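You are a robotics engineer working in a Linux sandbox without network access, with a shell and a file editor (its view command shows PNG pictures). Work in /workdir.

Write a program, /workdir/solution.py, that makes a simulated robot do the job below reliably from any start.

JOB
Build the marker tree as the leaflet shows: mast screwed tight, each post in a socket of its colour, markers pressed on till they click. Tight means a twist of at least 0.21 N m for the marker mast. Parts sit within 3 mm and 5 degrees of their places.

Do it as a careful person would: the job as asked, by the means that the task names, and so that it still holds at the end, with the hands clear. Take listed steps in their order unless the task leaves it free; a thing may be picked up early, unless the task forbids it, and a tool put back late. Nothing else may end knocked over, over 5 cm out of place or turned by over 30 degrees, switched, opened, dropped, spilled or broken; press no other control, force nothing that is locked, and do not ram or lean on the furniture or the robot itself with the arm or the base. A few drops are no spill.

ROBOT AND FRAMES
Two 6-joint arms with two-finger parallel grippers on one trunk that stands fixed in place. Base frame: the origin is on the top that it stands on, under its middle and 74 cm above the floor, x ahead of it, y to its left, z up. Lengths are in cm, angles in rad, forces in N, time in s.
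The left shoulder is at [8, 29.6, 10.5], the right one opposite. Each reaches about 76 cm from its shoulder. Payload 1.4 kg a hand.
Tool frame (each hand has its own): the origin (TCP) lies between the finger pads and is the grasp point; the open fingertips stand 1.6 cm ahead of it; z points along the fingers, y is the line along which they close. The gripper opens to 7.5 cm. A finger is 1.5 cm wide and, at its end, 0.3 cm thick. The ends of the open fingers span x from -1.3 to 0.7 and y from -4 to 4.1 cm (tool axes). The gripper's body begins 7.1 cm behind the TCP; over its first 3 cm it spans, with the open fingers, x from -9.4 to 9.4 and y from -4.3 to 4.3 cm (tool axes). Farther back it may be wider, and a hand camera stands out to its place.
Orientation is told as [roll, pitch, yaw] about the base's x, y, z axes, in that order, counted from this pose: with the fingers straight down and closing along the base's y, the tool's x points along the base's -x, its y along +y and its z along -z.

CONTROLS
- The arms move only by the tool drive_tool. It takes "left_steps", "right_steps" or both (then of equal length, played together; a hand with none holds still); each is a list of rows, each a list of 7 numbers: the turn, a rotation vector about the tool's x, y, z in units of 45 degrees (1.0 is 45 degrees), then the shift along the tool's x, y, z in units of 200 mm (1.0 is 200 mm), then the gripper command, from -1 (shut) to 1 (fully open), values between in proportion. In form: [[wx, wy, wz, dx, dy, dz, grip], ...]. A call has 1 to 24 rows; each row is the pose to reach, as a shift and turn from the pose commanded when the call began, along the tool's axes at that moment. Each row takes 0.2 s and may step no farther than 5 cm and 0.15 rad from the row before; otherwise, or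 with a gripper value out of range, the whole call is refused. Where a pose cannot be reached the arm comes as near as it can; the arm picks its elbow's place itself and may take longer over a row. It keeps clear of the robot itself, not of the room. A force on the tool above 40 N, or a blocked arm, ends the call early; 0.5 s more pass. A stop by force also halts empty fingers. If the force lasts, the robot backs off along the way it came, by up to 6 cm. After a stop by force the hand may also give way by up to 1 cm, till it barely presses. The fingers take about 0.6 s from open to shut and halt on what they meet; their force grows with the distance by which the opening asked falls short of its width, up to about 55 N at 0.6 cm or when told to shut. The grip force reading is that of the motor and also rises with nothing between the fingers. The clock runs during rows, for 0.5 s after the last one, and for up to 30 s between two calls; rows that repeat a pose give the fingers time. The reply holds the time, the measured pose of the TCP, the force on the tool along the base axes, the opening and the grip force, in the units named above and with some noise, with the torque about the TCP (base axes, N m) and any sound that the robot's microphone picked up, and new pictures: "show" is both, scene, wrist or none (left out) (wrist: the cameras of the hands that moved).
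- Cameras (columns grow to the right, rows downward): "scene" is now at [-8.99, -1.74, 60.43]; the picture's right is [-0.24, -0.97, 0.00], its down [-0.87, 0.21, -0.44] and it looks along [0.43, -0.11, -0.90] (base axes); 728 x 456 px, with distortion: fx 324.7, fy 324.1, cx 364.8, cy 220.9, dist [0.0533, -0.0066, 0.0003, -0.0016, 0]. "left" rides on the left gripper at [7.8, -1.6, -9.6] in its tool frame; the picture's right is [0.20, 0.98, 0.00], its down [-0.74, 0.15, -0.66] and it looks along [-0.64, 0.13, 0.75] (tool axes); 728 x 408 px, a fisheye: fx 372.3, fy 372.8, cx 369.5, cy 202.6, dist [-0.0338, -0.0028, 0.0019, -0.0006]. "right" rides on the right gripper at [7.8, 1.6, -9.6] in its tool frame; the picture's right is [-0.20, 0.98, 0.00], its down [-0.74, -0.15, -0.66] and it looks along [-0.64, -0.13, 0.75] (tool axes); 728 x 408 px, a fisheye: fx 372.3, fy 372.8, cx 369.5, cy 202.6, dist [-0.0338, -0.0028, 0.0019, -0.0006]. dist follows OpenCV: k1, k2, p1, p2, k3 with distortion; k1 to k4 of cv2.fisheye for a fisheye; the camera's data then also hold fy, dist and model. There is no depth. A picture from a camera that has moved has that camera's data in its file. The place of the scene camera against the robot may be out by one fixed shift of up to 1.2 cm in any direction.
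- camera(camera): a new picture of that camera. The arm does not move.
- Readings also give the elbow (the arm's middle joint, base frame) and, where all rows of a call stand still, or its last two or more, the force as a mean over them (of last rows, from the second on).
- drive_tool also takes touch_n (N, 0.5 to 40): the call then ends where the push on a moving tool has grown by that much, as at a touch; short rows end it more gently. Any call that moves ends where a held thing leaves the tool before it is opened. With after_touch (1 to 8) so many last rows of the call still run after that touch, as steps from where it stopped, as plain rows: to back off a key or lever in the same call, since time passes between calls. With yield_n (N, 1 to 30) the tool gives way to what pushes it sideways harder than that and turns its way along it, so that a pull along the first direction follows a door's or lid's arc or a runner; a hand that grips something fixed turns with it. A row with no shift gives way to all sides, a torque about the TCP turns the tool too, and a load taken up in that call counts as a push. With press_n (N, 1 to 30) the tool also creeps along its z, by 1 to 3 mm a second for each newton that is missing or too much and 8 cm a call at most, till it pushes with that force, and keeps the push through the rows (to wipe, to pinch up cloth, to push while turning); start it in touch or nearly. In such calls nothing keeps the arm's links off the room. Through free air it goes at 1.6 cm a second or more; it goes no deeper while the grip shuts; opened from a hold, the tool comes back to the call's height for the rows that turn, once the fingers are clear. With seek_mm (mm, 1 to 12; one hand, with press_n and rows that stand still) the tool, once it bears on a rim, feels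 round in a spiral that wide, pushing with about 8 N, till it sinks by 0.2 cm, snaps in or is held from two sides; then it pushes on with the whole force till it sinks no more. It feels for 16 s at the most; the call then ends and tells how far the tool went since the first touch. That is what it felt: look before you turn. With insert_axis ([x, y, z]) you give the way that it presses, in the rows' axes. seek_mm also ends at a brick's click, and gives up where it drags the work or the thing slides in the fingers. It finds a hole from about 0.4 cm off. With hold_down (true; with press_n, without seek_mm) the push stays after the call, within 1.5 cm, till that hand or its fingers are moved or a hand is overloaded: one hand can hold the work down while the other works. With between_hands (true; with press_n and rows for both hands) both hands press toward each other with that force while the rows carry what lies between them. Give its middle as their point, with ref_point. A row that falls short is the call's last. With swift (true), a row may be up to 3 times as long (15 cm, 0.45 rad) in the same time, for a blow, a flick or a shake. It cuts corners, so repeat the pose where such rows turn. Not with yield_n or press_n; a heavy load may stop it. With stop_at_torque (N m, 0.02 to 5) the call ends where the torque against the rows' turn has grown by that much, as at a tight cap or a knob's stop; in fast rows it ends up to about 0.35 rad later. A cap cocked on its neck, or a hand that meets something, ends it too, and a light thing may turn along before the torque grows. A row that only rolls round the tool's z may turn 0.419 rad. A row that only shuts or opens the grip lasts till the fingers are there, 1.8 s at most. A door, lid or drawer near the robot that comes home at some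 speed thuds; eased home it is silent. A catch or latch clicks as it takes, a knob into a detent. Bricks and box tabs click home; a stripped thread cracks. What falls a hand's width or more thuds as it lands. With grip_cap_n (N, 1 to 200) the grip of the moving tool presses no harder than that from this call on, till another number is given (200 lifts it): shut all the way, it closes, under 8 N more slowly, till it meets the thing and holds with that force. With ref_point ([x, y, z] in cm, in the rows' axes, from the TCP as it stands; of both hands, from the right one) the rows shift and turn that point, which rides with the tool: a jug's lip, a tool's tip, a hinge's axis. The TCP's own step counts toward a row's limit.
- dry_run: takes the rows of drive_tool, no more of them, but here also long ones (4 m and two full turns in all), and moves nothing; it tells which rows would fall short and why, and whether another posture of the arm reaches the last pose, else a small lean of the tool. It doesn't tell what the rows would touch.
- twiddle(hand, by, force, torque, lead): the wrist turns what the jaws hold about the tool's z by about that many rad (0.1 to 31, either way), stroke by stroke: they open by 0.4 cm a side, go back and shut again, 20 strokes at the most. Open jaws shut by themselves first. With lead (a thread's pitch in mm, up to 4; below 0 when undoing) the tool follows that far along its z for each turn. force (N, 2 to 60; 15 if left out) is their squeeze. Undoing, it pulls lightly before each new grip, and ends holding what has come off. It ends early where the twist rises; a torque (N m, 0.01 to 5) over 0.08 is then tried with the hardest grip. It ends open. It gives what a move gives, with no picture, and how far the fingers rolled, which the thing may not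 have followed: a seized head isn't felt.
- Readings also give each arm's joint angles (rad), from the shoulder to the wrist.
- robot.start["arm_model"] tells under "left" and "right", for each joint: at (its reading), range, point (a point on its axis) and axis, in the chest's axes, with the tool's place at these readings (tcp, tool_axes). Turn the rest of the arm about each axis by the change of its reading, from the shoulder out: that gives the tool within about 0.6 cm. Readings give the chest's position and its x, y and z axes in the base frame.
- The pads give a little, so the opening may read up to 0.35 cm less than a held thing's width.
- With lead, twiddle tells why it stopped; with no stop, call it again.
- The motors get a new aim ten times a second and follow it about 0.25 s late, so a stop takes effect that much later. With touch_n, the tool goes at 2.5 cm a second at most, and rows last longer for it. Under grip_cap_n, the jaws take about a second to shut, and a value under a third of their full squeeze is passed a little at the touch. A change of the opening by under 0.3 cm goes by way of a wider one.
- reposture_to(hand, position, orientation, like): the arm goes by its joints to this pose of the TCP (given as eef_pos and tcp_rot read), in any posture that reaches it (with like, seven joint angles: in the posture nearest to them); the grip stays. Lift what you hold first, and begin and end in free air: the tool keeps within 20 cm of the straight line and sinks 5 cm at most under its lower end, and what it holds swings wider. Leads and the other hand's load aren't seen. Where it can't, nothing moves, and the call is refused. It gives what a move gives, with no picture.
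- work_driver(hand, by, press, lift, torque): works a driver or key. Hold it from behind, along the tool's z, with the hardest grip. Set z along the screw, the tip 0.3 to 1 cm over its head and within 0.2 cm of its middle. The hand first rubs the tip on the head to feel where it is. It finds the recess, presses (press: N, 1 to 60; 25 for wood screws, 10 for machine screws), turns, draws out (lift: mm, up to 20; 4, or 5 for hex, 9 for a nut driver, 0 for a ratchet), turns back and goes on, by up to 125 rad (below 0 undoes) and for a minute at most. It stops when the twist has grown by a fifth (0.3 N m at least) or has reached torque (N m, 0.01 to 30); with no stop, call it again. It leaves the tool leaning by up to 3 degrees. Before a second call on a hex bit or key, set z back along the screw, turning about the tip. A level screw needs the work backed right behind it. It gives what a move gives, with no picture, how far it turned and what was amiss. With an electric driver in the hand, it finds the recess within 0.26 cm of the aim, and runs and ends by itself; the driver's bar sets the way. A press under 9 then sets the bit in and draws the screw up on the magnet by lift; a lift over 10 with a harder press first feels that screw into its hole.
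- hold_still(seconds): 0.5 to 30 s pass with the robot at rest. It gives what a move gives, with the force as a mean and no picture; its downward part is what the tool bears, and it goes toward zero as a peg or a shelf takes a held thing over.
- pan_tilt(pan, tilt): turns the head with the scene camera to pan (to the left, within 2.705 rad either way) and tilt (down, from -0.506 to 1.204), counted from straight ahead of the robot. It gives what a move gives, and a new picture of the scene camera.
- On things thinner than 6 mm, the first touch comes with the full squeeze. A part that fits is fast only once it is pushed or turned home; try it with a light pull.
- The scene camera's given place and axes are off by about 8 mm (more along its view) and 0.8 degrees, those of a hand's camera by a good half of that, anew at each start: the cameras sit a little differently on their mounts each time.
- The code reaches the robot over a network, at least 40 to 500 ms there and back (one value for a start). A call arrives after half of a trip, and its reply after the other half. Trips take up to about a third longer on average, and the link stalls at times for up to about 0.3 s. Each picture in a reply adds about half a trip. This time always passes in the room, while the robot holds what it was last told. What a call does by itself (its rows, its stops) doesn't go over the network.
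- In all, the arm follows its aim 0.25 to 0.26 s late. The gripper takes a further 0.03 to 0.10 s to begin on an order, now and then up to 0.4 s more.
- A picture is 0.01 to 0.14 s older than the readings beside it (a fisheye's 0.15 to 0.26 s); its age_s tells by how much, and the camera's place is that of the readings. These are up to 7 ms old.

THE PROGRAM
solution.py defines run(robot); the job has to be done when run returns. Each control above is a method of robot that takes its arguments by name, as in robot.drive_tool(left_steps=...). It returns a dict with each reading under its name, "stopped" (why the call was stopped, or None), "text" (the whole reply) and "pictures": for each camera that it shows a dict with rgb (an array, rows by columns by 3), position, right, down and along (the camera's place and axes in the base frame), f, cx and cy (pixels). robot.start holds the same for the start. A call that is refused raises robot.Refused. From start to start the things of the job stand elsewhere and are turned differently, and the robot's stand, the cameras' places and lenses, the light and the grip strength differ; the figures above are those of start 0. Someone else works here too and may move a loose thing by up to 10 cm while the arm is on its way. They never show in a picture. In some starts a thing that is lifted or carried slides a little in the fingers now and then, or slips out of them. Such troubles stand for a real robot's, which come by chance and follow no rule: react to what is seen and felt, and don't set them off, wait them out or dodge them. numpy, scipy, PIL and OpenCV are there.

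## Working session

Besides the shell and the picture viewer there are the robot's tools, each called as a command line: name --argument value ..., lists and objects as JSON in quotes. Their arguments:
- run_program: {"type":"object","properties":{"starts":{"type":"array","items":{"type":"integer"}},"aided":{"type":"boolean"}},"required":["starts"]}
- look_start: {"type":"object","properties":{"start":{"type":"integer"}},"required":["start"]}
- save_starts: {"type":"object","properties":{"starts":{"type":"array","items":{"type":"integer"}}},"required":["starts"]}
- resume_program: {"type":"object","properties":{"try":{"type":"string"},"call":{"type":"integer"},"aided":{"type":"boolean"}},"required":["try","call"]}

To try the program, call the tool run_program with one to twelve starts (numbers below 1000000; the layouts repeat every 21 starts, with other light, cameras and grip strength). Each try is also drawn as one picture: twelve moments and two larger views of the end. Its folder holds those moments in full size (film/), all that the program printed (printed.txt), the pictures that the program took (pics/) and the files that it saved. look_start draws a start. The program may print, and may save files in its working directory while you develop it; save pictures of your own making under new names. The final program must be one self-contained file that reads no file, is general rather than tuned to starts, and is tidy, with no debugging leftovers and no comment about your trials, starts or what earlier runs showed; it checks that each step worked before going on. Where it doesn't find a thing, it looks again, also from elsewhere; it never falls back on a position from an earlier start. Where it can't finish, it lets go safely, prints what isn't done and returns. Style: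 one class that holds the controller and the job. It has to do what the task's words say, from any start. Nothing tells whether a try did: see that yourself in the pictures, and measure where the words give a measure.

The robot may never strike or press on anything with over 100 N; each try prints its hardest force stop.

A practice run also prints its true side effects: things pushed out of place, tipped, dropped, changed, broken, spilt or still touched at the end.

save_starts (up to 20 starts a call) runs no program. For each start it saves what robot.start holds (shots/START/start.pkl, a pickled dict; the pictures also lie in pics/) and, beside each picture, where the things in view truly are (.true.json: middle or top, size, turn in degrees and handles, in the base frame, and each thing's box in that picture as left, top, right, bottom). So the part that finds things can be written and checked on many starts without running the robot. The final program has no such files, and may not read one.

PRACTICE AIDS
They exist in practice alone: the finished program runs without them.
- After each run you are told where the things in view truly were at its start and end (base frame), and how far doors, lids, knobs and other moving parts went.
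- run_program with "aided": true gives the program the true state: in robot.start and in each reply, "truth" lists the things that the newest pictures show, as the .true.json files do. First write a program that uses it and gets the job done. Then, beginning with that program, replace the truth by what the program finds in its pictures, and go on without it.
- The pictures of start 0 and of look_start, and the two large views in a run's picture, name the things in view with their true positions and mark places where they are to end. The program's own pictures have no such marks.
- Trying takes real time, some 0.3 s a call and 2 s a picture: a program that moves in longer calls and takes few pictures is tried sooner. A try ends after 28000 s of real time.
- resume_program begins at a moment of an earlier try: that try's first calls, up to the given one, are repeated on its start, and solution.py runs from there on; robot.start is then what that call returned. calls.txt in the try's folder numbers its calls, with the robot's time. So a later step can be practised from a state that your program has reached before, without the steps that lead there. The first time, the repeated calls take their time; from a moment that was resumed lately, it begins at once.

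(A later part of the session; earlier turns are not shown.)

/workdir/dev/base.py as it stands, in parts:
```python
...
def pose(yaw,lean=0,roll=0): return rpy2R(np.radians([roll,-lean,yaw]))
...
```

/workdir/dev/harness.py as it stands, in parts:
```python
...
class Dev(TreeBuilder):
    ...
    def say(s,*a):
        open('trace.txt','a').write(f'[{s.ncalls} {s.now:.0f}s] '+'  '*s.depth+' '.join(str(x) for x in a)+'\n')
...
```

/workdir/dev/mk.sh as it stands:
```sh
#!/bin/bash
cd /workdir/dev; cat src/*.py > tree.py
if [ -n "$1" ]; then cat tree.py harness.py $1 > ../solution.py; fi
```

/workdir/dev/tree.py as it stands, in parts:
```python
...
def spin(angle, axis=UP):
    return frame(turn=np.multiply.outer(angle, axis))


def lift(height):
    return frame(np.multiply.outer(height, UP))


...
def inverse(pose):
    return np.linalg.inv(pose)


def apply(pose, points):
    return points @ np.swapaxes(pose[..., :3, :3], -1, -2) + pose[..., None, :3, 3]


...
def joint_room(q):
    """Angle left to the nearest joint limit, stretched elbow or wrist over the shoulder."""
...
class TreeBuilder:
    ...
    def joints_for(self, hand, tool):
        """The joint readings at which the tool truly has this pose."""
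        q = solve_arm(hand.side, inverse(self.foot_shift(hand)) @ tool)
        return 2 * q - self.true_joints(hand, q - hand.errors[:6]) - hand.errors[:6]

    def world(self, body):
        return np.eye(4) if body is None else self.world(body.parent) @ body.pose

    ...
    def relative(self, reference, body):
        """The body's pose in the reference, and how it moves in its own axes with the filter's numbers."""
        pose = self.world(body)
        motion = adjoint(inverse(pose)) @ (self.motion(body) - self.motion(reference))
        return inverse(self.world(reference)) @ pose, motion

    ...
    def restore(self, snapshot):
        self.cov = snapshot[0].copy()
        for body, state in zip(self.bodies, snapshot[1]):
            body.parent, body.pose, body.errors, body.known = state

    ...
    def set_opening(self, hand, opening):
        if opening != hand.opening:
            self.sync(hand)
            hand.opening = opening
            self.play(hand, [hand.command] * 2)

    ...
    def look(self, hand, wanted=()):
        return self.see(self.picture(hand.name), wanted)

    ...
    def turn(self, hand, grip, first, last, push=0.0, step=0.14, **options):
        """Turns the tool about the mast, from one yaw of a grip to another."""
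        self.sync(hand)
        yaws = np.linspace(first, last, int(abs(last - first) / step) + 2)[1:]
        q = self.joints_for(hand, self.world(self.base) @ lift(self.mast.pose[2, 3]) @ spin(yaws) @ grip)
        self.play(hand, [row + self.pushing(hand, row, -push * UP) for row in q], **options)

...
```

```bash
cd /workdir/runs; grep -v "TEXT hold" 015_start1/trace.txt | cut -c1-200; grep -m1 "TEXT hold" 015_start1/trace.txt
```

```text
[193 571s] -0.05 move Tz -0.52 read 0.01 F [1.56 2.76 0.59] lag6 -12 | shaken Tz 0.34 read -0.02 F [ 0.22 -2.07 -0.38] lag6 8 w 2.69 44.0
[198 582s] -0.10 move Tz -0.54 read 0.03 F [1.47 3.17 0.52] lag6 -9 | shaken Tz 0.02 read 0.01 F [-0.25  0.07 -0.29] lag6 1 w 2.67 41.0
[203 593s] -0.15 move Tz -0.93 read 0.02 F [0.64 5.94 0.95] lag6 -13 | shaken Tz -0.34 read 0.11 F [0.7  2.39 0.18] lag6 -3 w 2.67 39.0
[208 604s] -0.20 move Tz -1.18 read 0.12 F [1.29 7.62 1.58] lag6 -19 | shaken Tz -0.11 read 0.06 F [0.05 0.78 0.02] lag6 -2 w 2.67 36.0
[213 615s] -0.25 move Tz -1.62 read 0.17 F [ 1.7  10.35  2.21] lag6 -27 | shaken Tz -0.28 read 0.06 F [0.89 1.52 0.31] lag6 -5 w 2.67 34.0
[218 626s] -0.30 move Tz -1.15 read 0.10 F [1.44 7.06 1.84] lag6 -20 | shaken Tz 0.14 read 0.05 F [-0.01 -1.37 -0.34] lag6 -4 w 2.67 32.0
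[223 637s] -0.35 move Tz -1.17 read 0.19 F [2.58 6.54 1.69] lag6 -24 | shaken Tz -0.28 read 0.13 F [0.78 1.15 0.24] lag6 -8 w 2.67 30.0
[228 648s] -0.40 move Tz -0.81 read 0.24 F [1.34 4.33 0.73] lag6 -24 | shaken Tz -0.08 read 0.19 F [ 0.45 -0.14 -0.49] lag6 -8 w 2.67 28.0
[233 659s] -0.45 move Tz -1.08 read 0.23 F [2.42 5.86 1.15] lag6 -29 | shaken Tz -0.33 read 0.05 F [ 1.39  1.19 -0.01] lag6 -9 w 2.66 28.0
[238 670s] -0.50 move Tz -1.27 read 0.22 F [3.61 6.89 1.66] lag6 -27 | shaken Tz -0.11 read 0.09 F [ 0.62 -0.72 -0.51] lag6 -12 w 2.65 28.0
[243 681s] -0.55 move Tz -0.73 read 0.10 F [2.47 3.23 0.85] lag6 -20 | shaken Tz -0.26 read 0.08 F [1.44 0.25 0.03] lag6 -12 w 2.64 28.0
[248 692s] -0.60 move Tz -0.86 read 0.14 F [2.35 3.83 0.66] lag6 -31 | shaken Tz -0.24 read 0.23 F [ 1.05 -0.45 -0.32] lag6 -19 w 2.61 27.0
[253 703s] -0.65 move Tz -1.18 read 0.23 F [3.28 5.36 1.24] lag6 -40 | shaken Tz -0.19 read 0.27 F [ 0.69 -1.3  -0.57] lag6 -22 w 2.61 26.0
[258 714s] -0.70 move Tz -1.31 read 0.32 F [3.88 6.38 1.6 ] lag6 -40 | shaken Tz -0.64 read 0.19 F [2.13 2.2  0.25] lag6 -27 w 2.59 24.0
[259 716s] 58.0
[264 727s] -0.67 move Tz 0.78 read 0.13 F [-1.94 -7.48 -2.46] lag6 -2 | shaken Tz -0.14 read 0.16 F [ 0.78  0.23 -0.81] lag6 -8 w 2.63 24.0
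[269 737s] -0.64 move Tz 0.58 read 0.01 F [-0.67 -4.62 -2.22] lag6 12 | shaken Tz 0.38 read 0.03 F [-0.48 -2.88 -1.74] lag6 5 w 2.63 25.0
[274 748s] -0.61 move Tz 1.03 read -0.07 F [-2.22 -6.72 -2.99] lag6 23 | shaken Tz 0.37 read -0.06 F [-0.65 -1.59 -1.67] lag6 12 w 2.62 25.0
[279 759s] -0.58 move Tz 0.96 read -0.16 F [-2.11 -5.17 -2.84] lag6 29 | shaken Tz 0.39 read -0.11 F [-0.51 -1.42 -1.65] lag6 19 w 2.62 25.0
[284 769s] -0.55 move Tz 1.37 read -0.18 F [-2.96 -7.82 -3.72] lag6 33 | shaken Tz 0.09 read -0.10 F [ 0.39  1.23 -1.29] lag6 20 w 2.63 26.0
[289 780s] -0.52 move Tz 0.94 read -0.16 F [-1.93 -4.47 -2.94] lag6 30 | shaken Tz 0.18 read -0.12 F [-0.03  0.54 -1.43] lag6 18 w 2.63 28.0
[294 791s] -0.49 move Tz 1.07 read -0.13 F [-2.43 -5.24 -3.29] lag6 32 | shaken Tz 0.19 read -0.08 F [ 0.01  0.4  -1.41] lag6 19 w 2.63 29.0
[300 806s] open -0.10 move Tz -0.29 read 0.03 F [-0.25  2.12  0.86] lag6 -2 | shaken Tz -0.02 read -0.01 F [0.52 0.34 0.3 ] lag6 5
[304 818s] open -0.20 move Tz -0.14 read 0.01 F [1.41 0.32 0.06] lag6 -2 | shaken Tz 0.19 read 0.04 F [-0.89 -1.47  0.35] lag6 -2
[308 829s] open -0.30 move Tz -0.43 read 0.05 F [1.23 2.52 1.14] lag6 -4 | shaken Tz -0.19 read -0.01 F [-0.12  1.61  1.06] lag6 -2
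[312 840s] open -0.40 move Tz -0.60 read 0.02 F [1.57 3.77 0.89] lag6 -2 | shaken Tz 0.06 read 0.00 F [-0.82 -0.47  0.14] lag6 -5
[316 851s] open -0.50 move Tz -0.40 read 0.04 F [0.12 2.91 0.42] lag6 -10 | shaken Tz -0.18 read -0.02 F [0.34 1.53 0.7 ] lag6 -1
[320 862s] open -0.60 move Tz -0.42 read -0.02 F [1.24 3.24 0.93] lag6 -1 | shaken Tz 0.02 read 0.00 F [-0.31  0.17  0.3 ] lag6 0
```

```bash
cd /workdir/dev; cat > x6.py <<'EOF'
def tr(d,name):
    return [(t['centre'],t.get('yaw')) for t in (d.last or []) if name in t['name']]
def run(robot):
    d=restore(robot,'/workdir/runs/014_start1/ck_hub.pkl'); h=d.hands[1]; m=d.mast
    grip=inverse(d.world(d.base)@lift(m.pose[2,3]))@d.world(h)
    try:
        y=0
        for k in range(30):
            if joint_room(d.joints_for(h,d.world(d.base)@lift(m.pose[2,3])@spin(y-.06)@grip))<.03: break
            d.turn(h,grip,y,y-.06,0,.02); y-=.06; t=h.torque[2]; lag=(h.q-h.command)*1000
            if k%2==1: d.look(h)
            d.say(f'{y:.2f} read {t:.2f}',lag,'w',h.width,tr(d,'mast')[:1],apply(d.relative(h,m)[0],np.array([0,0,1.1]))[0])
        d.set_opening(h,4.5); d.look(h); d.say(tr(d,'mast'))
    except Exception: d.say(_tb.format_exc()); print(_tb.format_exc())
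EOF
./mk.sh x6.py
```

```text
(no output)
```

resume_program --try "014_start1" --call 188 --aided true

```text
start 1: the program ran to its end; ended at 608 s after 33 calls; force stops 0; side effects: none; picture: runs/016_start1/film.png
truly, at the start (base frame, cm): marker spider middle [32.4, 13.1, 1.0], turned 9.0 degrees; clamp collar middle [17.9, 8.2, 0.5], turned -151.0 degrees; red post middle [29.0, -20.7, 3.5], turned -90.0 degrees; blue post middle [29.0, -40.3, 5.6], turned -90.0 degrees; yellow post middle [29.0, -30.5, 4.5], turned -90.0 degrees; red post middle [29.0, -35.4, 3.5], turned -90.0 degrees; blue post middle [29.0, -25.6, 5.6], turned -90.0 degrees; yellow post middle [29.0, -45.2, 4.5], turned -90.0 degrees; marker mast middle [36.5, -10.3, 5.4], turned 9.0 degrees; small marker middle [20.3, -16.5, 1.0], turned 153.0 degrees; small marker middle [36.3, -30.9, 1.0], turned -54.0 degrees; small marker middle [33.6, -26.5, 1.0], turned -51.0 degrees; small marker middle [39.5, -37.3, 1.0], turned 15.0 degrees; small marker middle [24.3, -14.1, 1.0], turned 96.0 degrees; small marker middle [16.9, -32.5, 1.0], turned -55.0 degrees; large marker middle [48.9, 22.8, 1.5], turned 44.0 degrees
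truly, at the end (base frame, cm): marker spider middle [26.8, -8.4, 3.3], turned -90.0 degrees; clamp collar middle [26.7, -7.5, 4.0], turned -83.0 degrees; red post middle [29.0, -20.7, 3.5], turned -90.0 degrees; blue post middle [29.0, -40.3, 5.6], turned -90.0 degrees; yellow post middle [29.0, -30.5, 4.5], turned -90.0 degrees; red post middle [29.0, -35.4, 3.5], turned -90.0 degrees; blue post middle [29.0, -25.6, 5.6], turned -90.0 degrees; yellow post middle [29.0, -45.2, 4.5], turned -90.0 degrees; marker mast middle [26.8, -7.5, 9.8], turned 11.0 degrees; small marker middle [20.3, -16.5, 1.0], turned 153.0 degrees; small marker middle [36.3, -30.9, 1.0], turned -54.0 degrees; small marker middle [33.6, -26.5, 1.0], turned -51.0 degrees; small marker middle [39.5, -37.3, 1.0], turned 15.0 degrees; small marker middle [24.3, -14.1, 1.0], turned 96.0 degrees; large marker middle [48.9, 22.8, 1.5], turned 44.0 degrees; leaflet middle [58.8, -19.8, 13.3], turned -96.0 degrees
```

```bash
cd /workdir/runs; grep -v " pic " 016_start1/trace.txt | cut -c1-200
```

```text
[189 563s] -0.06 read 0.17 [ -1.83  -4.59   4.23  -3.06  -2.37 -10.9 ] w 2.67 [([26.8, -7.5, 9.8], 44.0)] [-0.24 -0.03  0.71]
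[191 564s] -0.12 read 0.16 [-0.18 -4.43  3.2   0.22 -4.47 -8.86] w 2.67 [([26.8, -7.5, 9.8], 40.0)] [-0.18 -0.01  0.72]
[192 567s] -0.18 read 0.14 [  0.93  -5.64   6.48  -4.66  -2.81 -13.57] w 2.67 [([26.8, -7.5, 9.8], 37.0)] [-0.15 -0.02  0.73]
[194 569s] -0.24 read 0.24 [  0.16  -8.47   9.95  -4.78  -3.43 -22.88] w 2.67 [([26.8, -7.5, 9.8], 35.0)] [-0.16 -0.    0.72]
[195 571s] -0.30 read 0.22 [  0.39  -9.75  13.24  -9.7   -0.27 -30.14] w 2.67 [([26.8, -7.5, 9.8], 32.0)] [-0.17 -0.03  0.71]
[197 573s] -0.36 read 0.30 [  3.59  -7.07  12.43  -6.48   4.56 -31.11] w 2.67 [([26.8, -7.5, 9.8], 29.0)] [-0.15 -0.01  0.71]
[198 576s] -0.42 read 0.32 [  5.88 -10.92  18.34 -12.18   6.82 -40.04] w 2.67 [([26.8, -7.5, 9.8], 27.0)] [-0.19 -0.03  0.7 ]
[200 577s] -0.48 read 0.43 [  8.55 -10.24  18.87  -9.19   8.54 -44.04] w 2.7 [([26.8, -7.5, 9.8], 26.0)] [-0.1  -0.01  0.73]
[201 580s] -0.54 read 0.29 [  2.98 -10.47  12.    -7.62  -6.7  -46.29] w 2.68 [([26.8, -7.5, 9.8], 25.0)] [-0.1  -0.    0.74]
[203 582s] -0.60 read 0.63 [  6.31 -12.06  15.73 -11.74  -2.86 -40.39] w 2.64 [([26.8, -7.5, 9.8], 25.0)] [ 0.01 -0.01  0.78]
[204 584s] -0.66 read 0.36 [ 11.96 -10.58  13.94  -6.92  -1.52 -46.03] w 2.65 [([26.8, -7.5, 9.8], 25.0)] [ 0.03 -0.06  0.82]
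[206 586s] -0.72 read 0.42 [ 12.72 -13.08  16.49  -7.88  -1.63 -54.41] w 2.65 [([26.8, -7.5, 9.8], 23.0)] [ 0.06 -0.02  0.85]
[207 589s] -0.78 read 0.49 [ 13.27  -5.47   8.46  -3.5    0.62 -53.19] w 2.65 [([26.8, -7.5, 9.8], 21.0)] [0.04 0.01 0.84]
[209 590s] -0.84 read 0.51 [ 14.89 -10.72  15.82  -9.06   3.35 -62.27] w 2.66 [([26.8, -7.5, 9.8], 18.0)] [ 0.06 -0.01  0.84]
[210 593s] -0.90 read 0.90 [ 18.01  -4.5   12.43  -5.84   7.13 -60.11] w 2.66 [([26.8, -7.5, 9.8], 16.0)] [ 0.06 -0.02  0.79]
[212 595s] -0.96 read 0.67 [ 16.61  -3.71  10.85  -3.9    6.03 -63.95] w 2.67 [([26.8, -7.5, 9.8], 14.0)] [ 0.07 -0.01  0.81]
[213 598s] -1.02 read 0.69 [ 20.8   -8.3   17.71  -9.18   9.55 -74.23] w 2.63 [([26.8, -7.5, 9.8], 12.0)] [ 0.05 -0.03  0.8 ]
[215 599s] -1.08 read 0.69 [ 19.96  -6.57  15.26  -8.36   8.34 -68.9 ] w 2.67 [([26.8, -7.5, 9.8], 12.0)] [ 0.09 -0.01  0.82]
[216 602s] -1.14 read 0.65 [ 19.8   -6.22  13.54  -9.46   9.99 -62.6 ] w 2.69 [([26.8, -7.5, 9.8], 11.0)] [ 0.05 -0.02  0.8 ]
[218 604s] -1.20 read 0.56 [ 15.37  -0.29   5.81  -2.56   9.61 -47.23] w 2.69 [([26.8, -7.5, 9.8], 11.0)] [-0.01 -0.02  0.78]
[219 606s] -1.26 read 0.54 [ 14.03  -2.57   8.57  -4.28   9.56 -45.17] w 2.66 [([26.8, -7.5, 9.8], 11.0)] [-0.1  -0.02  0.74]
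[221 608s] [([26.8, -7.5, 9.8], 11.0)]
```

```bash
cd /workdir/dev; wc -l src/*.py; cat src/10_geometry.py src/20_models.py
```

```text
  265 src/10_geometry.py
  252 src/20_models.py
  337 src/30_core.py
  158 src/40_find.py
  194 src/50_move.py
  144 src/60_survey.py
  163 src/70_job.py
 1513 total
"""Builds the marker tree with two arms, their hand cameras and the scene camera.

Lengths are in cm, angles in rad, forces in N, and poses are 4x4 matrices. One Kalman filter holds
the errors of both arms, the mounts of the cameras and the poses of all parts, and is fed by fitting
the parts' outlines to the pictures. Grasps and paths are planned against that estimate.
"""
from types import SimpleNamespace as Record

import cv2
import numpy as np
from scipy.linalg import block_diag
from scipy.spatial.distance import cdist
from scipy.spatial.transform import Rotation

UP = np.array([0.0, 0.0, 1.0])
DOWN = np.diag([-1.0, 1.0, -1.0, 1.0])


# ---------------------------------------------------------------- poses

def frame(position=(0, 0, 0), turn=(0, 0, 0)):
    """Pose (or poses) from a position and a rotation vector."""
    position, turn = np.broadcast_arrays(np.asarray(position, float), np.asarray(turn, float))
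    pose = np.zeros(position.shape[:-1] + (4, 4))
    rotation = Rotation.from_rotvec(turn.reshape(-1, 3).copy()).as_matrix()
    pose[..., :3, :3] = rotation.reshape(pose.shape[:-2] + (3, 3))
    pose[..., :3, 3] = position
    pose[..., 3, 3] = 1
    return pose


def spin(angle, axis=UP):
    return frame(turn=np.multiply.outer(angle, axis))


def lift(height):
    return frame(np.multiply.outer(height, UP))


def twist(pose):
    """Position and rotation vector of a pose (or poses), side by side."""
    turn = Rotation.from_matrix(pose[..., :3, :3].reshape(-1, 3, 3)).as_rotvec()
    return np.concatenate([pose[..., :3, 3], turn.reshape(pose.shape[:-2] + (3,))], -1)


def inverse(pose):
    return np.linalg.inv(pose)


def apply(pose, points):
    return points @ np.swapaxes(pose[..., :3, :3], -1, -2) + pose[..., None, :3, 3]


def adjoint(pose):
    """Carries a small motion from the axes of a pose into those of its parent."""
    rotation = pose[:3, :3]
    return np.block([[rotation, np.cross(pose[:3, 3], rotation.T).T], [np.zeros((3, 3)), rotation]])


def norm(vectors):
    return np.linalg.norm(vectors, axis=-1)


def unit(vectors):
    return vectors / (norm(vectors)[..., None] + 1e-12)


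def swing(source, target):
    """The shortest rotation that takes one direction to another."""
    axis = np.cross(source, target)
    angle = np.arctan2(norm(axis), np.sum(source * target, -1))
    return frame(turn=unit(axis + [1e-9, 0, 0]) * angle[..., None])


def tilt(pose):
    return np.arccos(np.clip(pose[2, 2], -1, 1))


def ease(count):
    """Shares of a way that start and end gently."""
    return (1 - np.cos(np.pi * np.arange(1, count + 1) / count)) / 2


# ---------------------------------------------------------------- arms

JOINT_LOW = np.array([-2.583, -1.536, 0.035, -1.536, 0.035, -2.059])
JOINT_HIGH = np.array([3.019, 2.059, 3.054, 1.536, 3.107, 2.059])
STIFFNESS = np.array([8000, 8000, 8000, 1000, 1000, 1000])  # N cm per rad
BACKLASH = np.array([0.0017, 0, 0, 0, 0.001, 0.0004])
SAG = np.array([0.007, -0.001, 0.015, 0.0105])
WRIST_TO_TCP = np.array([4.4, 0, 16.63])


def links(side, q):
    """Poses of the six links and of the tool; side is 1 for the right arm and -1 for the left."""
    origins = [(6, -30 * side, 10.5), (2, 0, 0), (0, 0, 26.4), (-6, 0, 24.5), (0, 0, 7.4), (0, 0, 0)]
    angles = q - [0, 0, 0, 0, np.pi / 2, 0]
    poses = [np.eye(4)]
    for joint, (origin, axis) in enumerate(zip(origins, joint_axes(side))):
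        poses.append(poses[-1] @ frame(origin, angles[..., joint, None] * axis))
    return poses[1:] + [poses[-1] @ frame(WRIST_TO_TCP)]


def joint_axes(side):
    return np.array([(0, 0, side), (0, 1, 0), (0, 1, 0), (0, 1, 0), (side, 0, 0), (0, 0, side)], float)


def joint_twists(side, q):
    """How each joint moves space: columns of velocity at the origin and rate of turn."""
    poses = np.array(links(side, q)[:6])
    axes = np.einsum("jab,jb->ja", poses[:, :3, :3], joint_axes(side))
    return np.hstack([np.cross(poses[:, :3, 3], axes), axes]).T


def solve_arm(side, tool):
    """Joint angles for a tool pose (or poses); NaN where it is too far."""
    wrist = tool[..., :3, 3] - tool[..., :3, :3] @ WRIST_TO_TCP - [6, -30 * side, 10.5]
    heading = np.arctan2(wrist[..., 1], wrist[..., 0])
    rest = spin(-heading) @ tool
    pitch = np.arctan2(rest[..., 0, 2], rest[..., 2, 2]) % (2 * np.pi)
    bend = -np.arcsin(np.clip(rest[..., 1, 2], -1, 1))
    roll = np.arctan2(rest[..., 1, 0], rest[..., 1, 1])
    out = np.hypot(wrist[..., 0], wrist[..., 1]) - 2 - 7.4 * np.sin(pitch)
    high = wrist[..., 2] - 7.4 * np.cos(pitch)
    upper, lower = 26.4, np.hypot(6, 24.5)
    cosine = (out ** 2 + high ** 2 - upper ** 2 - lower ** 2) / (2 * upper * lower)
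    elbow = np.arccos(np.where(abs(cosine) < 1, cosine, np.nan))
    q2 = np.arctan2(out, high) - np.arctan2(lower * np.sin(elbow), upper + lower * cosine)
    q3 = elbow + np.arctan2(6, 24.5)
    return np.stack([side * heading, q2, q3, pitch - q2 - q3, np.pi / 2 + side * bend, side * roll], -1)


def error_terms(q):
    """Maps six joint offsets, four sags and six passing errors to the errors of the joints."""
    pitch = np.cumsum(q[..., 1:4], -1) - [0, 0.24, 0]
    load = np.concatenate([np.sin(pitch), np.cos(q[..., 4:5])], -1)
    same = np.broadcast_to(np.eye(6), q.shape[:-1] + (6, 6))
    return np.concatenate([same, np.eye(6)[:, 1:5] * load[..., None, :], same], -1)


def joint_room(q):
    """Angle left to the nearest joint limit, stretched elbow or wrist over the shoulder."""
    pitch = np.cumsum(q[..., 1:4], -1)
    out = 2 + np.sin(pitch) @ [26.4, 24.5, 7.4] - 6 * np.cos(pitch[..., 1])
    room = np.minimum(q - JOINT_LOW, JOINT_HIGH - q).min(-1)
    room = np.minimum.reduce([room, (q[..., 2] - 0.45) / 2, (out - 7) / 20, 1.3 - abs(q[..., 4] - np.pi / 2)])
    return np.nan_to_num(room, nan=-1.0)


# ---------------------------------------------------------------- solids

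def cylinder(material, radius, low, high, x=0.0, y=0.0):
    return Record(kind="cylinder", material=material, radius=radius, half=(high - low) / 2,
                  centre=np.array([x, y, (low + high) / 2]))


def ball(material, radius, centre):
    return Record(kind="ball", material=material, radius=radius, centre=np.array(centre, float))


def prism(material, bottom, top, pose=np.eye(4)):
    """Convex solid between two level rectangles, each given as x0, x1, y0, y1, z."""
    corners = np.array([[(x0, y0, z), (x1, y0, z), (x1, y1, z), (x0, y1, z)] for x0, x1, y0, y1, z in (bottom, top)])
    low, high = apply(pose, corners)
    sides = unit(np.cross(np.roll(low, -1, 0) - low, high - low))
    normals = np.vstack([sides, -pose[:3, 2], pose[:3, 2]])
    return Record(kind="prism", material=material, low=low, high=high, normals=normals,
                  offsets=np.sum(normals * np.vstack([low, low[0], high[0]]), 1))


def box(material, x0, x1, y0, y1, low, high, pose=np.eye(4)):
    return prism(material, (x0, x1, y0, y1, low), (x0, x1, y0, y1, high), pose)


def chain(start, end, count):
    """A row of beads, each given as x, y, z, radius."""
    return np.linspace(start, end, count)


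def beads_of(solid):
    """Spheres that roughly make up a solid."""
    if solid.kind == "ball":
        return np.r_[solid.centre, solid.radius][None]
    if solid.kind == "cylinder":
        reach = max(solid.half - solid.radius, 0) * UP
        count = 1 + int(np.ceil(2 * reach[2] / max(solid.radius, 0.6)))
        return chain(np.r_[solid.centre - reach, solid.radius], np.r_[solid.centre + reach, solid.radius], count)
    corners = np.stack([solid.low, solid.high])
    start, end = corners[:, [0, 3]].mean((0, 1)), corners[:, [1, 2]].mean((0, 1))
    radius = norm(solid.high[3] - solid.low[0]) / 2
    return chain(np.r_[start, radius], np.r_[end, radius], 2 + int(norm(end - start) / 1.5))


def shape(*solids):
    beads = np.vstack([beads_of(solid) for solid in solids])
    centre = (beads[:, :3].min(0) + beads[:, :3].max(0)) / 2
    return Record(solids=solids, beads=beads, centre=centre,
                  radius=np.max(norm(beads[:, :3] - centre) + 1.42 * beads[:, 3]))


def distance(solid, points):
    """Distance of points from a solid, negative inside; a little short near a prism's edges."""
    if solid.kind == "prism":
        return (points @ solid.normals.T - solid.offsets).max(-1)
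    points = points - solid.centre
    if solid.kind == "ball":
        return norm(points) - solid.radius
    out, high = norm(points[..., :2]) - solid.radius, abs(points[..., 2]) - solid.half
    return np.hypot(np.maximum(out, 0), np.maximum(high, 0)) + np.minimum(np.maximum(out, high), 0)


def first_hit(solid, eye, rays):
    """How far each unit ray from eye goes before it meets a solid."""
    with np.errstate(all="ignore"):
        if solid.kind == "prism":
            slope = rays @ solid.normals.T
            cross = (solid.offsets - solid.normals @ eye) / slope
            near, far = np.where(slope < 0, cross, -np.inf).max(-1), np.where(slope >= 0, cross, np.inf).min(-1)
        else:
            eye, axes = eye - solid.centre, 3 if solid.kind == "ball" else 2
            a, b = np.sum(rays[..., :axes] ** 2, -1), rays[..., :axes] @ eye[:axes]
            root = np.sqrt(b * b - a * (eye[:axes] @ eye[:axes] - solid.radius ** 2))
            near, far = (-b - root) / a, (root - b) / a
            if solid.kind == "cylinder":
                middle, span = -eye[2] / rays[..., 2], solid.half / abs(rays[..., 2])
                near, far = np.maximum(near, middle - span), np.minimum(far, middle + span)
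        return np.where((near > 0) & (near < far), near, np.inf)


def outline(solid, eye, step):
    """Middles and vectors of short pieces of the edges that a solid may show to eye."""
    def split(length):
        count = int(np.clip(length / step, 8, 40))
        return (np.arange(count)[:, None] + 0.5) / count, count

    def segment(start, end):
        share, count = split(norm(end - start))
        return np.stack([start + share * (end - start), np.tile((end - start) / count, (count, 1))])

    def circle(centre, u, v):
        share, count = split(2 * np.pi * max(norm(u), 3 * step))
        cos, sin = np.cos(2 * np.pi * share), np.sin(2 * np.pi * share)
        return np.stack([centre + cos * u + sin * v, (cos * v - sin * u) * 2 * np.pi / count])

    if solid.kind == "prism":
        low, high = solid.low, solid.high
        ends = zip(np.vstack([low, high, low]), np.vstack([np.roll(low, 1, 0), np.roll(high, 1, 0), high]))
        return np.hstack([segment(start, end) for start, end in ends])
    sight, radius = eye - solid.centre, solid.radius
    across = unit(np.cross(sight + [1e-6, 0, 0], UP))
    if solid.kind == "ball":
        ratio = min(radius / norm(sight), 1)
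        rim = radius * np.sqrt(1 - ratio ** 2)
        return circle(solid.centre + sight * ratio ** 2, rim * across, rim * np.cross(unit(sight), across))
    toward, half = np.cross(UP, across), solid.half * UP
    pieces = [circle(solid.centre + half, radius * across, radius * toward)]
    if solid.half > 0.02:
        ratio = radius / max(norm(sight[:2]), radius)
        pieces.append(circle(solid.centre - half, radius * across, radius * toward))
        for side in (-1, 1):
            middle = solid.centre + radius * (ratio * toward + side * np.sqrt(1 - ratio ** 2) * across)
            pieces.append(segment(middle - half, middle + half))
    return np.hstack(pieces)


# ---------------------------------------------------------------- the things of the job

POST_LENGTH = {"red": 5.5, "yellow": 7.5, "blue": 9.7}
COLOURS = ["red", "blue", "yellow"] * 2  # round the spider and along the rack
ARM_ANGLES = np.arange(6) * np.pi / 3 + [0, 0.0375, -0.0322, 0.0525, -0.0375, 0.0307]
SOCKETS = np.c_[np.cos(ARM_ANGLES), np.sin(ARM_ANGLES)] * np.c_[[8.376, 5.993, 7.812, 6.626, 8.012, 5.781]]
CUPS = np.c_[(np.arange(6) - 2.5) * 4.9, np.zeros(6)]
PIN_LENGTH = 0.72


def spider_shape():
    solids = [cylinder("black", 2.1, 0, 1.12), box("gap", -0.69, 0.69, -0.69, 0.69, 1.12, 1.125)]
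    for colour, angle, socket in zip(COLOURS, ARM_ANGLES, SOCKETS):
        solids += [box("black", 1.9, norm(socket) - 0.5, -0.58, 0.58, 0, 0.8, spin(angle)),
                   cylinder("black", 0.92, 0, 0.37, *socket), cylinder(colour, 0.926, 0.37, 1.8, *socket),
                   cylinder("hole", 0.39, 1.8, 1.805, *socket)]
    return shape(*solids)


def pin_solids(length):
    shoulder = length - PIN_LENGTH
    return cylinder("steel", 0.48, shoulder - 0.19, shoulder), cylinder("steel", 0.2, shoulder, length - 0.1)


def post_shape(colour):
    length = POST_LENGTH[colour]
    return shape(cylinder("plug", 0.33, 0, 1.42), cylinder(colour, 0.614, 1.42, 3.69),
                 cylinder("black", 0.305, 3.69, length - PIN_LENGTH - 0.19), *pin_solids(length))


SHAPES = {
    "base": shape(box("steel", -3.46, 3.46, -3.46, 3.46, 0, 0.78), cylinder("steel", 1.6, 0.78, 2.3),
                  box("steel", -0.65, 0.65, -0.65, 0.65, 2.3, 3.1), cylinder("steel", 0.38, 3.1, 5.13),
                  *[cylinder("black", 0.31, 0.78, 0.8, x, y) for x in (-2.6, 2.6) for y in (-2.6, 2.6)]),
    "rack": shape(box("wood", -13.83, 13.94, -7.67, 1.67, 0, 0.585),
                  *[cylinder("wood", 0.99, 0.585, 2.04, x) for x, _ in CUPS],
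                  *[cylinder("plug", 0.15, 0.585, 1.2, x, -6) for x, _ in CUPS]),
    "block": shape(box("wood", -5, 5, -2, 2, 0, 0.585)),
    "leaflet": shape(prism("white", (-21, 21, -9.65, 9.65, 0), (-21, 21, 3.6, 3.9, 26.5))),
    "spider": spider_shape(),
    "collar": shape(cylinder("white", 1.495, 0, 0.87), cylinder("bore", 0.43, 0.87, 0.875),
                    cylinder("bore", 0.43, -0.005, 0)),
    "mast": shape(cylinder("green", 1.02, 0, 0.47), cylinder("green", 1.375, 0.47, 1.64),
                  cylinder("green", 0.755, 1.64, 2.39), cylinder("black", 0.356, 2.39, 9.8), *pin_solids(10.7)),
    **{colour + " post": post_shape(colour) for colour in POST_LENGTH},
    "small marker": shape(ball("grey", 0.954, (0, 0, 1.075)), cylinder("black", 0.567, 0, 0.4)),
    "large marker": shape(ball("grey", 1.397, (0, 0, 1.556)), cylinder("black", 0.6, 0, 0.4)),
}


def ring(radius, height, count=12):
    return spin(np.arange(count) * 2 * np.pi / count)[:, :3, 0] * radius + height * UP


def grid(xs, ys, zs):
    return np.stack(np.meshgrid(xs, ys, zs, indexing="ij"), -1).reshape(-1, 3).astype(float)


def border(x0, x1, y0, y1):
    return np.vstack([grid(np.linspace(x0, x1, 6), (y0, y1), 0), grid((x0, x1), np.linspace(y0, y1, 5)[1:-1], 0)])


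def coloured(places, heights):
    return {colour: np.array([(*place, z) for place, own in zip(places, COLOURS) if own == colour for z in heights])
            for colour in POST_LENGTH}


PROBES = {  # points of each thing by the hue that a picture shows there; a search starts from the first hue
    "base": {"pale": grid((-3, -1.5, 0, 1.5, 3), (-3, -1.5, 0, 1.5, 3), 0.78), "table": border(-4.6, 4.6, -4.6, 4.6)},
    "rack": {**coloured(CUPS, (3.0, 3.8)), "wood": grid(np.linspace(-13, 13, 9), (-7, -5, -3), 0.585)},
    "block": {"wood": grid((-4.4, -2, 0, 2, 4.4), (-1.4, 0, 1.4), 0.585), "table": border(-6, 6, -3, 3)},
    "leaflet": {"pale": np.array([(x, 0.506 * z - 9.65, z) for x in np.linspace(-20, 20, 11) for z in (0.7, 2, 6, 14)]),
                "table": np.vstack([grid(np.linspace(-22, 22, 12), (-11, -13), 0), grid((-22.5, 22.5), (-10, -9), 0)])},
    "spider": {**coloured(SOCKETS, (1.0, 1.6)), "black": np.c_[np.vstack([SOCKETS * 0.4, SOCKETS * 0.6]), np.full(12, 0.6)]},
    "collar": {"pale": ring(1.05, 0.8), "ground": ring(2.3, 0.4)},
    "mast": {"green": ring(0.9, 1.1), "black": grid(0, 0, np.linspace(4, 9, 6))},
    **{colour + " post": {colour: grid(0, 0, (1.9, 2.3, 2.7, 3.1)), "not table": grid(0, 0, np.linspace(0.4, length - 0.8, 9))}
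       for colour, length in POST_LENGTH.items()},
    "small marker": {"pale": np.vstack([ring(0.45, 1.3, 6), ring(0, 1.1, 1)]), "ground": ring(1.75, 1.075)},
    "large marker": {"pale": np.vstack([ring(0.95, 1.8, 8), ring(0, 1.6, 1)]), "ground": ring(2.4, 1.556)},
}
LYING = {"mast": frame((0, 0, 1.5), (0, np.radians(96), 0)),
         **{colour + " post": frame((0, 0, 0.63), (0, np.radians(90.5), 0)) for colour in POST_LENGTH}}

# How each part is held and mounted: its width between the pads, the opening with which the fingers come,
# the height on its axis at which it is held, the lowest height that a fingertip may reach, how far it
# slides onto its seat, and the push that seats it.
HANDLING = {
    "spider": Record(width=1.16, opening=2.7, height=0.5, lowest=0.15, travel=2.75, push=6),
    "collar": Record(width=2.99, opening=4.5, height=0.55, lowest=0.17, travel=1.6, push=4),
    "mast": Record(width=0.71, opening=3.2, height=6.2, lowest=2.7, travel=0.25, push=3),
    "hub": Record(width=2.75, opening=4.5, height=1.1, lowest=0.25),
    **{colour + " post": Record(width=1.23, opening=2.8, height=3.15, lowest=1.85, travel=1.43, push=14)
       for colour in POST_LENGTH},
    "small marker": Record(width=1.91, opening=3.4, height=1.075, lowest=0.25, travel=PIN_LENGTH, push=18),
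    "large marker": Record(width=2.79, opening=4.3, height=1.556, lowest=0.25, travel=PIN_LENGTH, push=18),
}
SPIDER_LEVEL, COLLAR_LEVEL, THREAD_START, MAST_LEVEL, SOCKET_DEPTH = 2.42, 3.55, 4.95, 4.42, 0.37
TIGHTENING = 0.45  # N m as read: the least that counts as tight, and room for the joints' friction
LEANS = np.radians([-25, -12, 0, 12, 22, 30, 37, 44])
YAWS = np.radians(np.arange(0, 360, 15))

# ---------------------------------------------------------------- the robot's own shape

FINGER_TIP = 1.55
FINGER_SECTIONS = np.array([  # z, from x, to x, inner y, outer y beyond half the opening
    (1.46, -0.53, 0.64, 0.0, 0.28), (-1.21, -2.89, 0.64, 0.07, 0.757), (-5.5, -6.15, 0.67, 0.34, 2.52)])
COLUMN = shape(cylinder("robot", 5.2, 0, 1.6), cylinder("robot", 3.8, 0, 9),
               prism("robot", (-2.5, 2.5, -2.5, 2.5, 6), (-18, -13, -2.5, 2.5, 54)))
FOOT = shape(box("robot", -3.6, 3.6, -10.2, 10.2, 0, 0.6), cylinder("robot", 4.2, 0, 6))
SHUNNED = [*COLUMN.solids, *(box("robot", 2.4, 9.6, y - 10.2, y + 10.2, 0, 6.7) for y in (-30, 30))]


def finger_shape(width):
    solids = []
    for side in (-1, 1):
        cuts = [(x0, x1, *sorted(side * (width / 2 + np.array(ys))), z) for z, x0, x1, *ys in FINGER_SECTIONS]
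        solids += [prism("black", cuts[1], cuts[0]), prism("black", cuts[2], cuts[1])]
    reach = max(width / 2 + 2.7, 4.3)
    return shape(*solids, box("robot", -9.4, 0.7, -reach, reach, -9, -5.6))


def finger_beads(width):
    rows = [chain((-0.53, width / 2 + 0.14, FINGER_TIP - 0.02, 0.02), (0.64, width / 2 + 0.14, FINGER_TIP - 0.02, 0.02), 2)]
    for z in (1.25, 0.65, 0, -0.7, -1.5, -2.5, -3.6, -4.9):
        x0, x1, inner, outer = (np.interp(-z, -FINGER_SECTIONS[:, 0], c) for c in FINGER_SECTIONS[:, 1:].T)
        y, radius = (width + inner + outer) / 2, (outer - inner) / 2 + 0.06
        rows.append(chain((x0 + radius, y, z, radius), (x1 - radius, y, z, radius), 3 if z > 0.3 else 5))
    return np.vstack(rows + [row * [1, -1, 1, 1] for row in rows])


def hand_beads(side, width):
    """The gripper's body and camera, in the tool's axes."""
    reach = max(width / 2 + 2.7, 4.3) - 1.5
    rail = [chain((x, -reach, -7.4, 1.8), (x, reach, -7.4, 1.8), 5) for x in (-0.9, -3.4, -5.9, -8.3)]
    return np.vstack(rail + [chain((-4.4, 0, -10, 3.4), (-4.4, 0, -16.6, 3.6), 4),
                             chain((0, 0, -10.5, 1.5), (5.5, 1.1 * side, -11, 1.5), 4),
                             [(8.6, 1.8 * side, -10.5, 2.4)]])


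LINK_BEADS = {  # by link, in its own axes
    0: np.array([(1, 0, -1, 6.2)]),
    1: np.vstack([chain((0, 0, 5, 4.3), (0, 0, 22, 4.3), 5), [(0, 0, 26.4, 5.2)]]),
    2: np.vstack([chain((-4, 0, 3, 5), (-6, 0, 20, 3.8), 6), [(-6, 0, 24.5, 4.3), (-6, 0, -1.5, 4.5)]]),
    3: np.array([(0, 0, 4, 3.8), (-4.2, 0, 7.4, 3.4), (-6.8, 0, 7.2, 3.4), (-4.5, 0, 3, 3.2)]),
}

# ---------------------------------------------------------------- pictures

MATERIALS = {  # colours once the table is balanced to its own; None for what has no sure colour
    "table": (88, 113, 132), "red": (135, 42, 38), "yellow": (165, 140, 38), "blue": (46, 68, 130),
    "green": (48, 95, 54), "black": (48, 48, 48), "wood": (163, 140, 100), "steel": (132, 132, 132),
    "grey": (132, 132, 132), "white": (180, 180, 178), "hole": (15, 15, 15), "bore": (50, 70, 90), "gap": None, "plug": None,
    "robot": None}
MATERIAL_INDEX = {name: index for index, name in enumerate(MATERIALS)}


def contrast(first, second):
    """Colour direction of an edge between two materials, with little weight on their shading."""
    if MATERIALS[first] is None or MATERIALS[second] is None:
        return np.zeros(3)
    change = np.subtract(MATERIALS[second], MATERIALS[first], dtype=float)
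    hue = change - change.mean()
    if norm(hue) > 25:
        pale = {first, second} & {"steel", "grey", "white"} and "bore" not in (first, second)
        change = hue + change.mean() * (0 if pale else 0.35)
    return unit(change) * (norm(change) > 25)


CONTRAST = np.array([[contrast(first, second) for second in MATERIALS] for first in MATERIALS])


def project(lens, points):
    """Pixels of points in the camera's axes."""
    k = lens.dist
    if lens.fisheye:
        out = norm(points[..., :2]) + 1e-12
        angle = np.arctan2(out, points[..., 2])
        flat = points[..., :2] * (angle * np.polyval([k[3], k[2], k[1], k[0], 1], angle ** 2) / out)[..., None]
    else:
        x, y = np.moveaxis(points[..., :2] / np.maximum(points[..., 2:], 0.3 * norm(points)[..., None]), -1, 0)
        r2 = x * x + y * y
        gain = np.polyval([k[4], k[1], k[0], 1], r2)
        flat = np.stack([x * gain + 2 * k[2] * x * y + k[3] * (r2 + 2 * x * x),
                         y * gain + 2 * k[3] * x * y + k[2] * (r2 + 2 * y * y)], -1)
    return flat * lens.focal + lens.centre


def unproject(lens, pixels):
    """Unit rays of pixels in the camera's axes."""
    flat = ((np.asarray(pixels, float) - lens.centre) / lens.focal).reshape(-1, 1, 2)
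    undistort = cv2.fisheye.undistortPoints if lens.fisheye else cv2.undistortPoints
    flat = undistort(flat, np.eye(3), lens.dist).reshape(-1, 2)
    return unit(np.c_[flat, np.ones(len(flat))])


def in_picture(lens, points, border=6):
    pixels = project(lens, points)
    inside = np.all((pixels > border) & (pixels < lens.size - 1 - border), -1)
    return inside & (unit(points)[..., 2] > 0.5)


def pixel_values(image, pixels):
    """Values at the nearest pixels."""
    height, width = image.shape[:2]
    column, row = np.moveaxis(np.clip(pixels + 0.5, 0, [width - 1, height - 1]).astype(int), -1, 0)
    return image.reshape(height * width, *image.shape[2:])[row * width + column]


def balanced(rgb):
    """The picture with its colours scaled so that the table has its usual one."""
    pixels = rgb.reshape(-1, 3)[::7].astype(np.float32)
    red, green, blue = pixels.T
    table = pixels[(blue > 1.22 * red) & (green > 1.08 * red) & (blue > 1.05 * green) & (blue > 50)]
    gain = MATERIALS["table"] / np.median(table, 0) if len(table) > 500 else np.ones(3)
    return rgb * gain.astype(np.float32)


def hues(image):
    """Masks of the hues by which things are looked for."""
    red, green, blue = cv2.split(cv2.GaussianBlur(image, (0, 0), 0.6))
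    total = red + green + blue + 15
    warm, leafy = (red - blue) / total, (green - (red + blue) / 2) / total
    bluish = (abs(warm + 0.125) < 0.055) & (abs(leafy - 0.005) < 0.025) & (total > 150)
    sums = cv2.blur(np.dstack([total * bluish, bluish]).astype(np.float32), (41, 41))
    light = total * (sums[..., 1] + 0.01) / (sums[..., 0] + 0.01 * sum(MATERIALS["table"]))
    masks = {"red": (leafy < -0.06) & (warm > 0.15), "yellow": (leafy > 0.06) & (warm > 0.15),
             "blue": (leafy < -0.02) & (warm < -0.1), "green": (leafy > 0.11) & (warm < 0.1),
             "wood": (abs(warm - 0.17) < 0.09) & (abs(leafy - 0.03) < 0.03),
             "pale": (abs(warm) < 0.065) & (abs(leafy) < 0.03) & (light > 0.82),
             "black": (light < 0.75) & (abs(leafy) < 0.06), "table": bluish & (light > 0.6)}
    return {**masks, "not table": ~masks["table"], "ground": masks["table"] | masks["wood"]}


def nearest_edges(image, pixels, normals, contrasts, reach):
    """Offset along each normal to the best edge of the expected contrast, and its strength from 0 to 1."""
    offsets = np.arange(-reach - 1.5, reach + 1.51, 0.5)
    line = pixels[:, None] + offsets[:, None] * normals[:, None]
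    along = normals[:, None, ::-1] * [-0.7, 0.7]
    colours = sum(cv2.remap(image, (line + side * along).astype(np.float32), None, cv2.INTER_CUBIC,
                            borderMode=cv2.BORDER_REPLICATE) for side in (-1, 0, 1)) / 3
    profile = np.einsum("noc,nc->no", colours, contrasts)
    rise = profile[:, 4:] - profile[:, :-4]
    before, here, after, offsets = rise[:, :-2], rise[:, 1:-1], rise[:, 2:], offsets[3:-3]
    score = np.where((here >= before) & (here > after), here, 0) * np.exp(-(offsets / (reach + 0.7)) ** 2)
    best = np.arange(len(score)), score.argmax(1)
    bend = np.minimum(before[best] - 2 * here[best] + after[best], -1e-6)
    found = (score[best] > 0) & (here[best] > 7)
    offset = offsets[best[1]] + 0.25 * (before[best] - after[best]) / bend
    return np.where(found, offset, 0), np.where(found, np.minimum(here[best] / 25, 1), 0)
```

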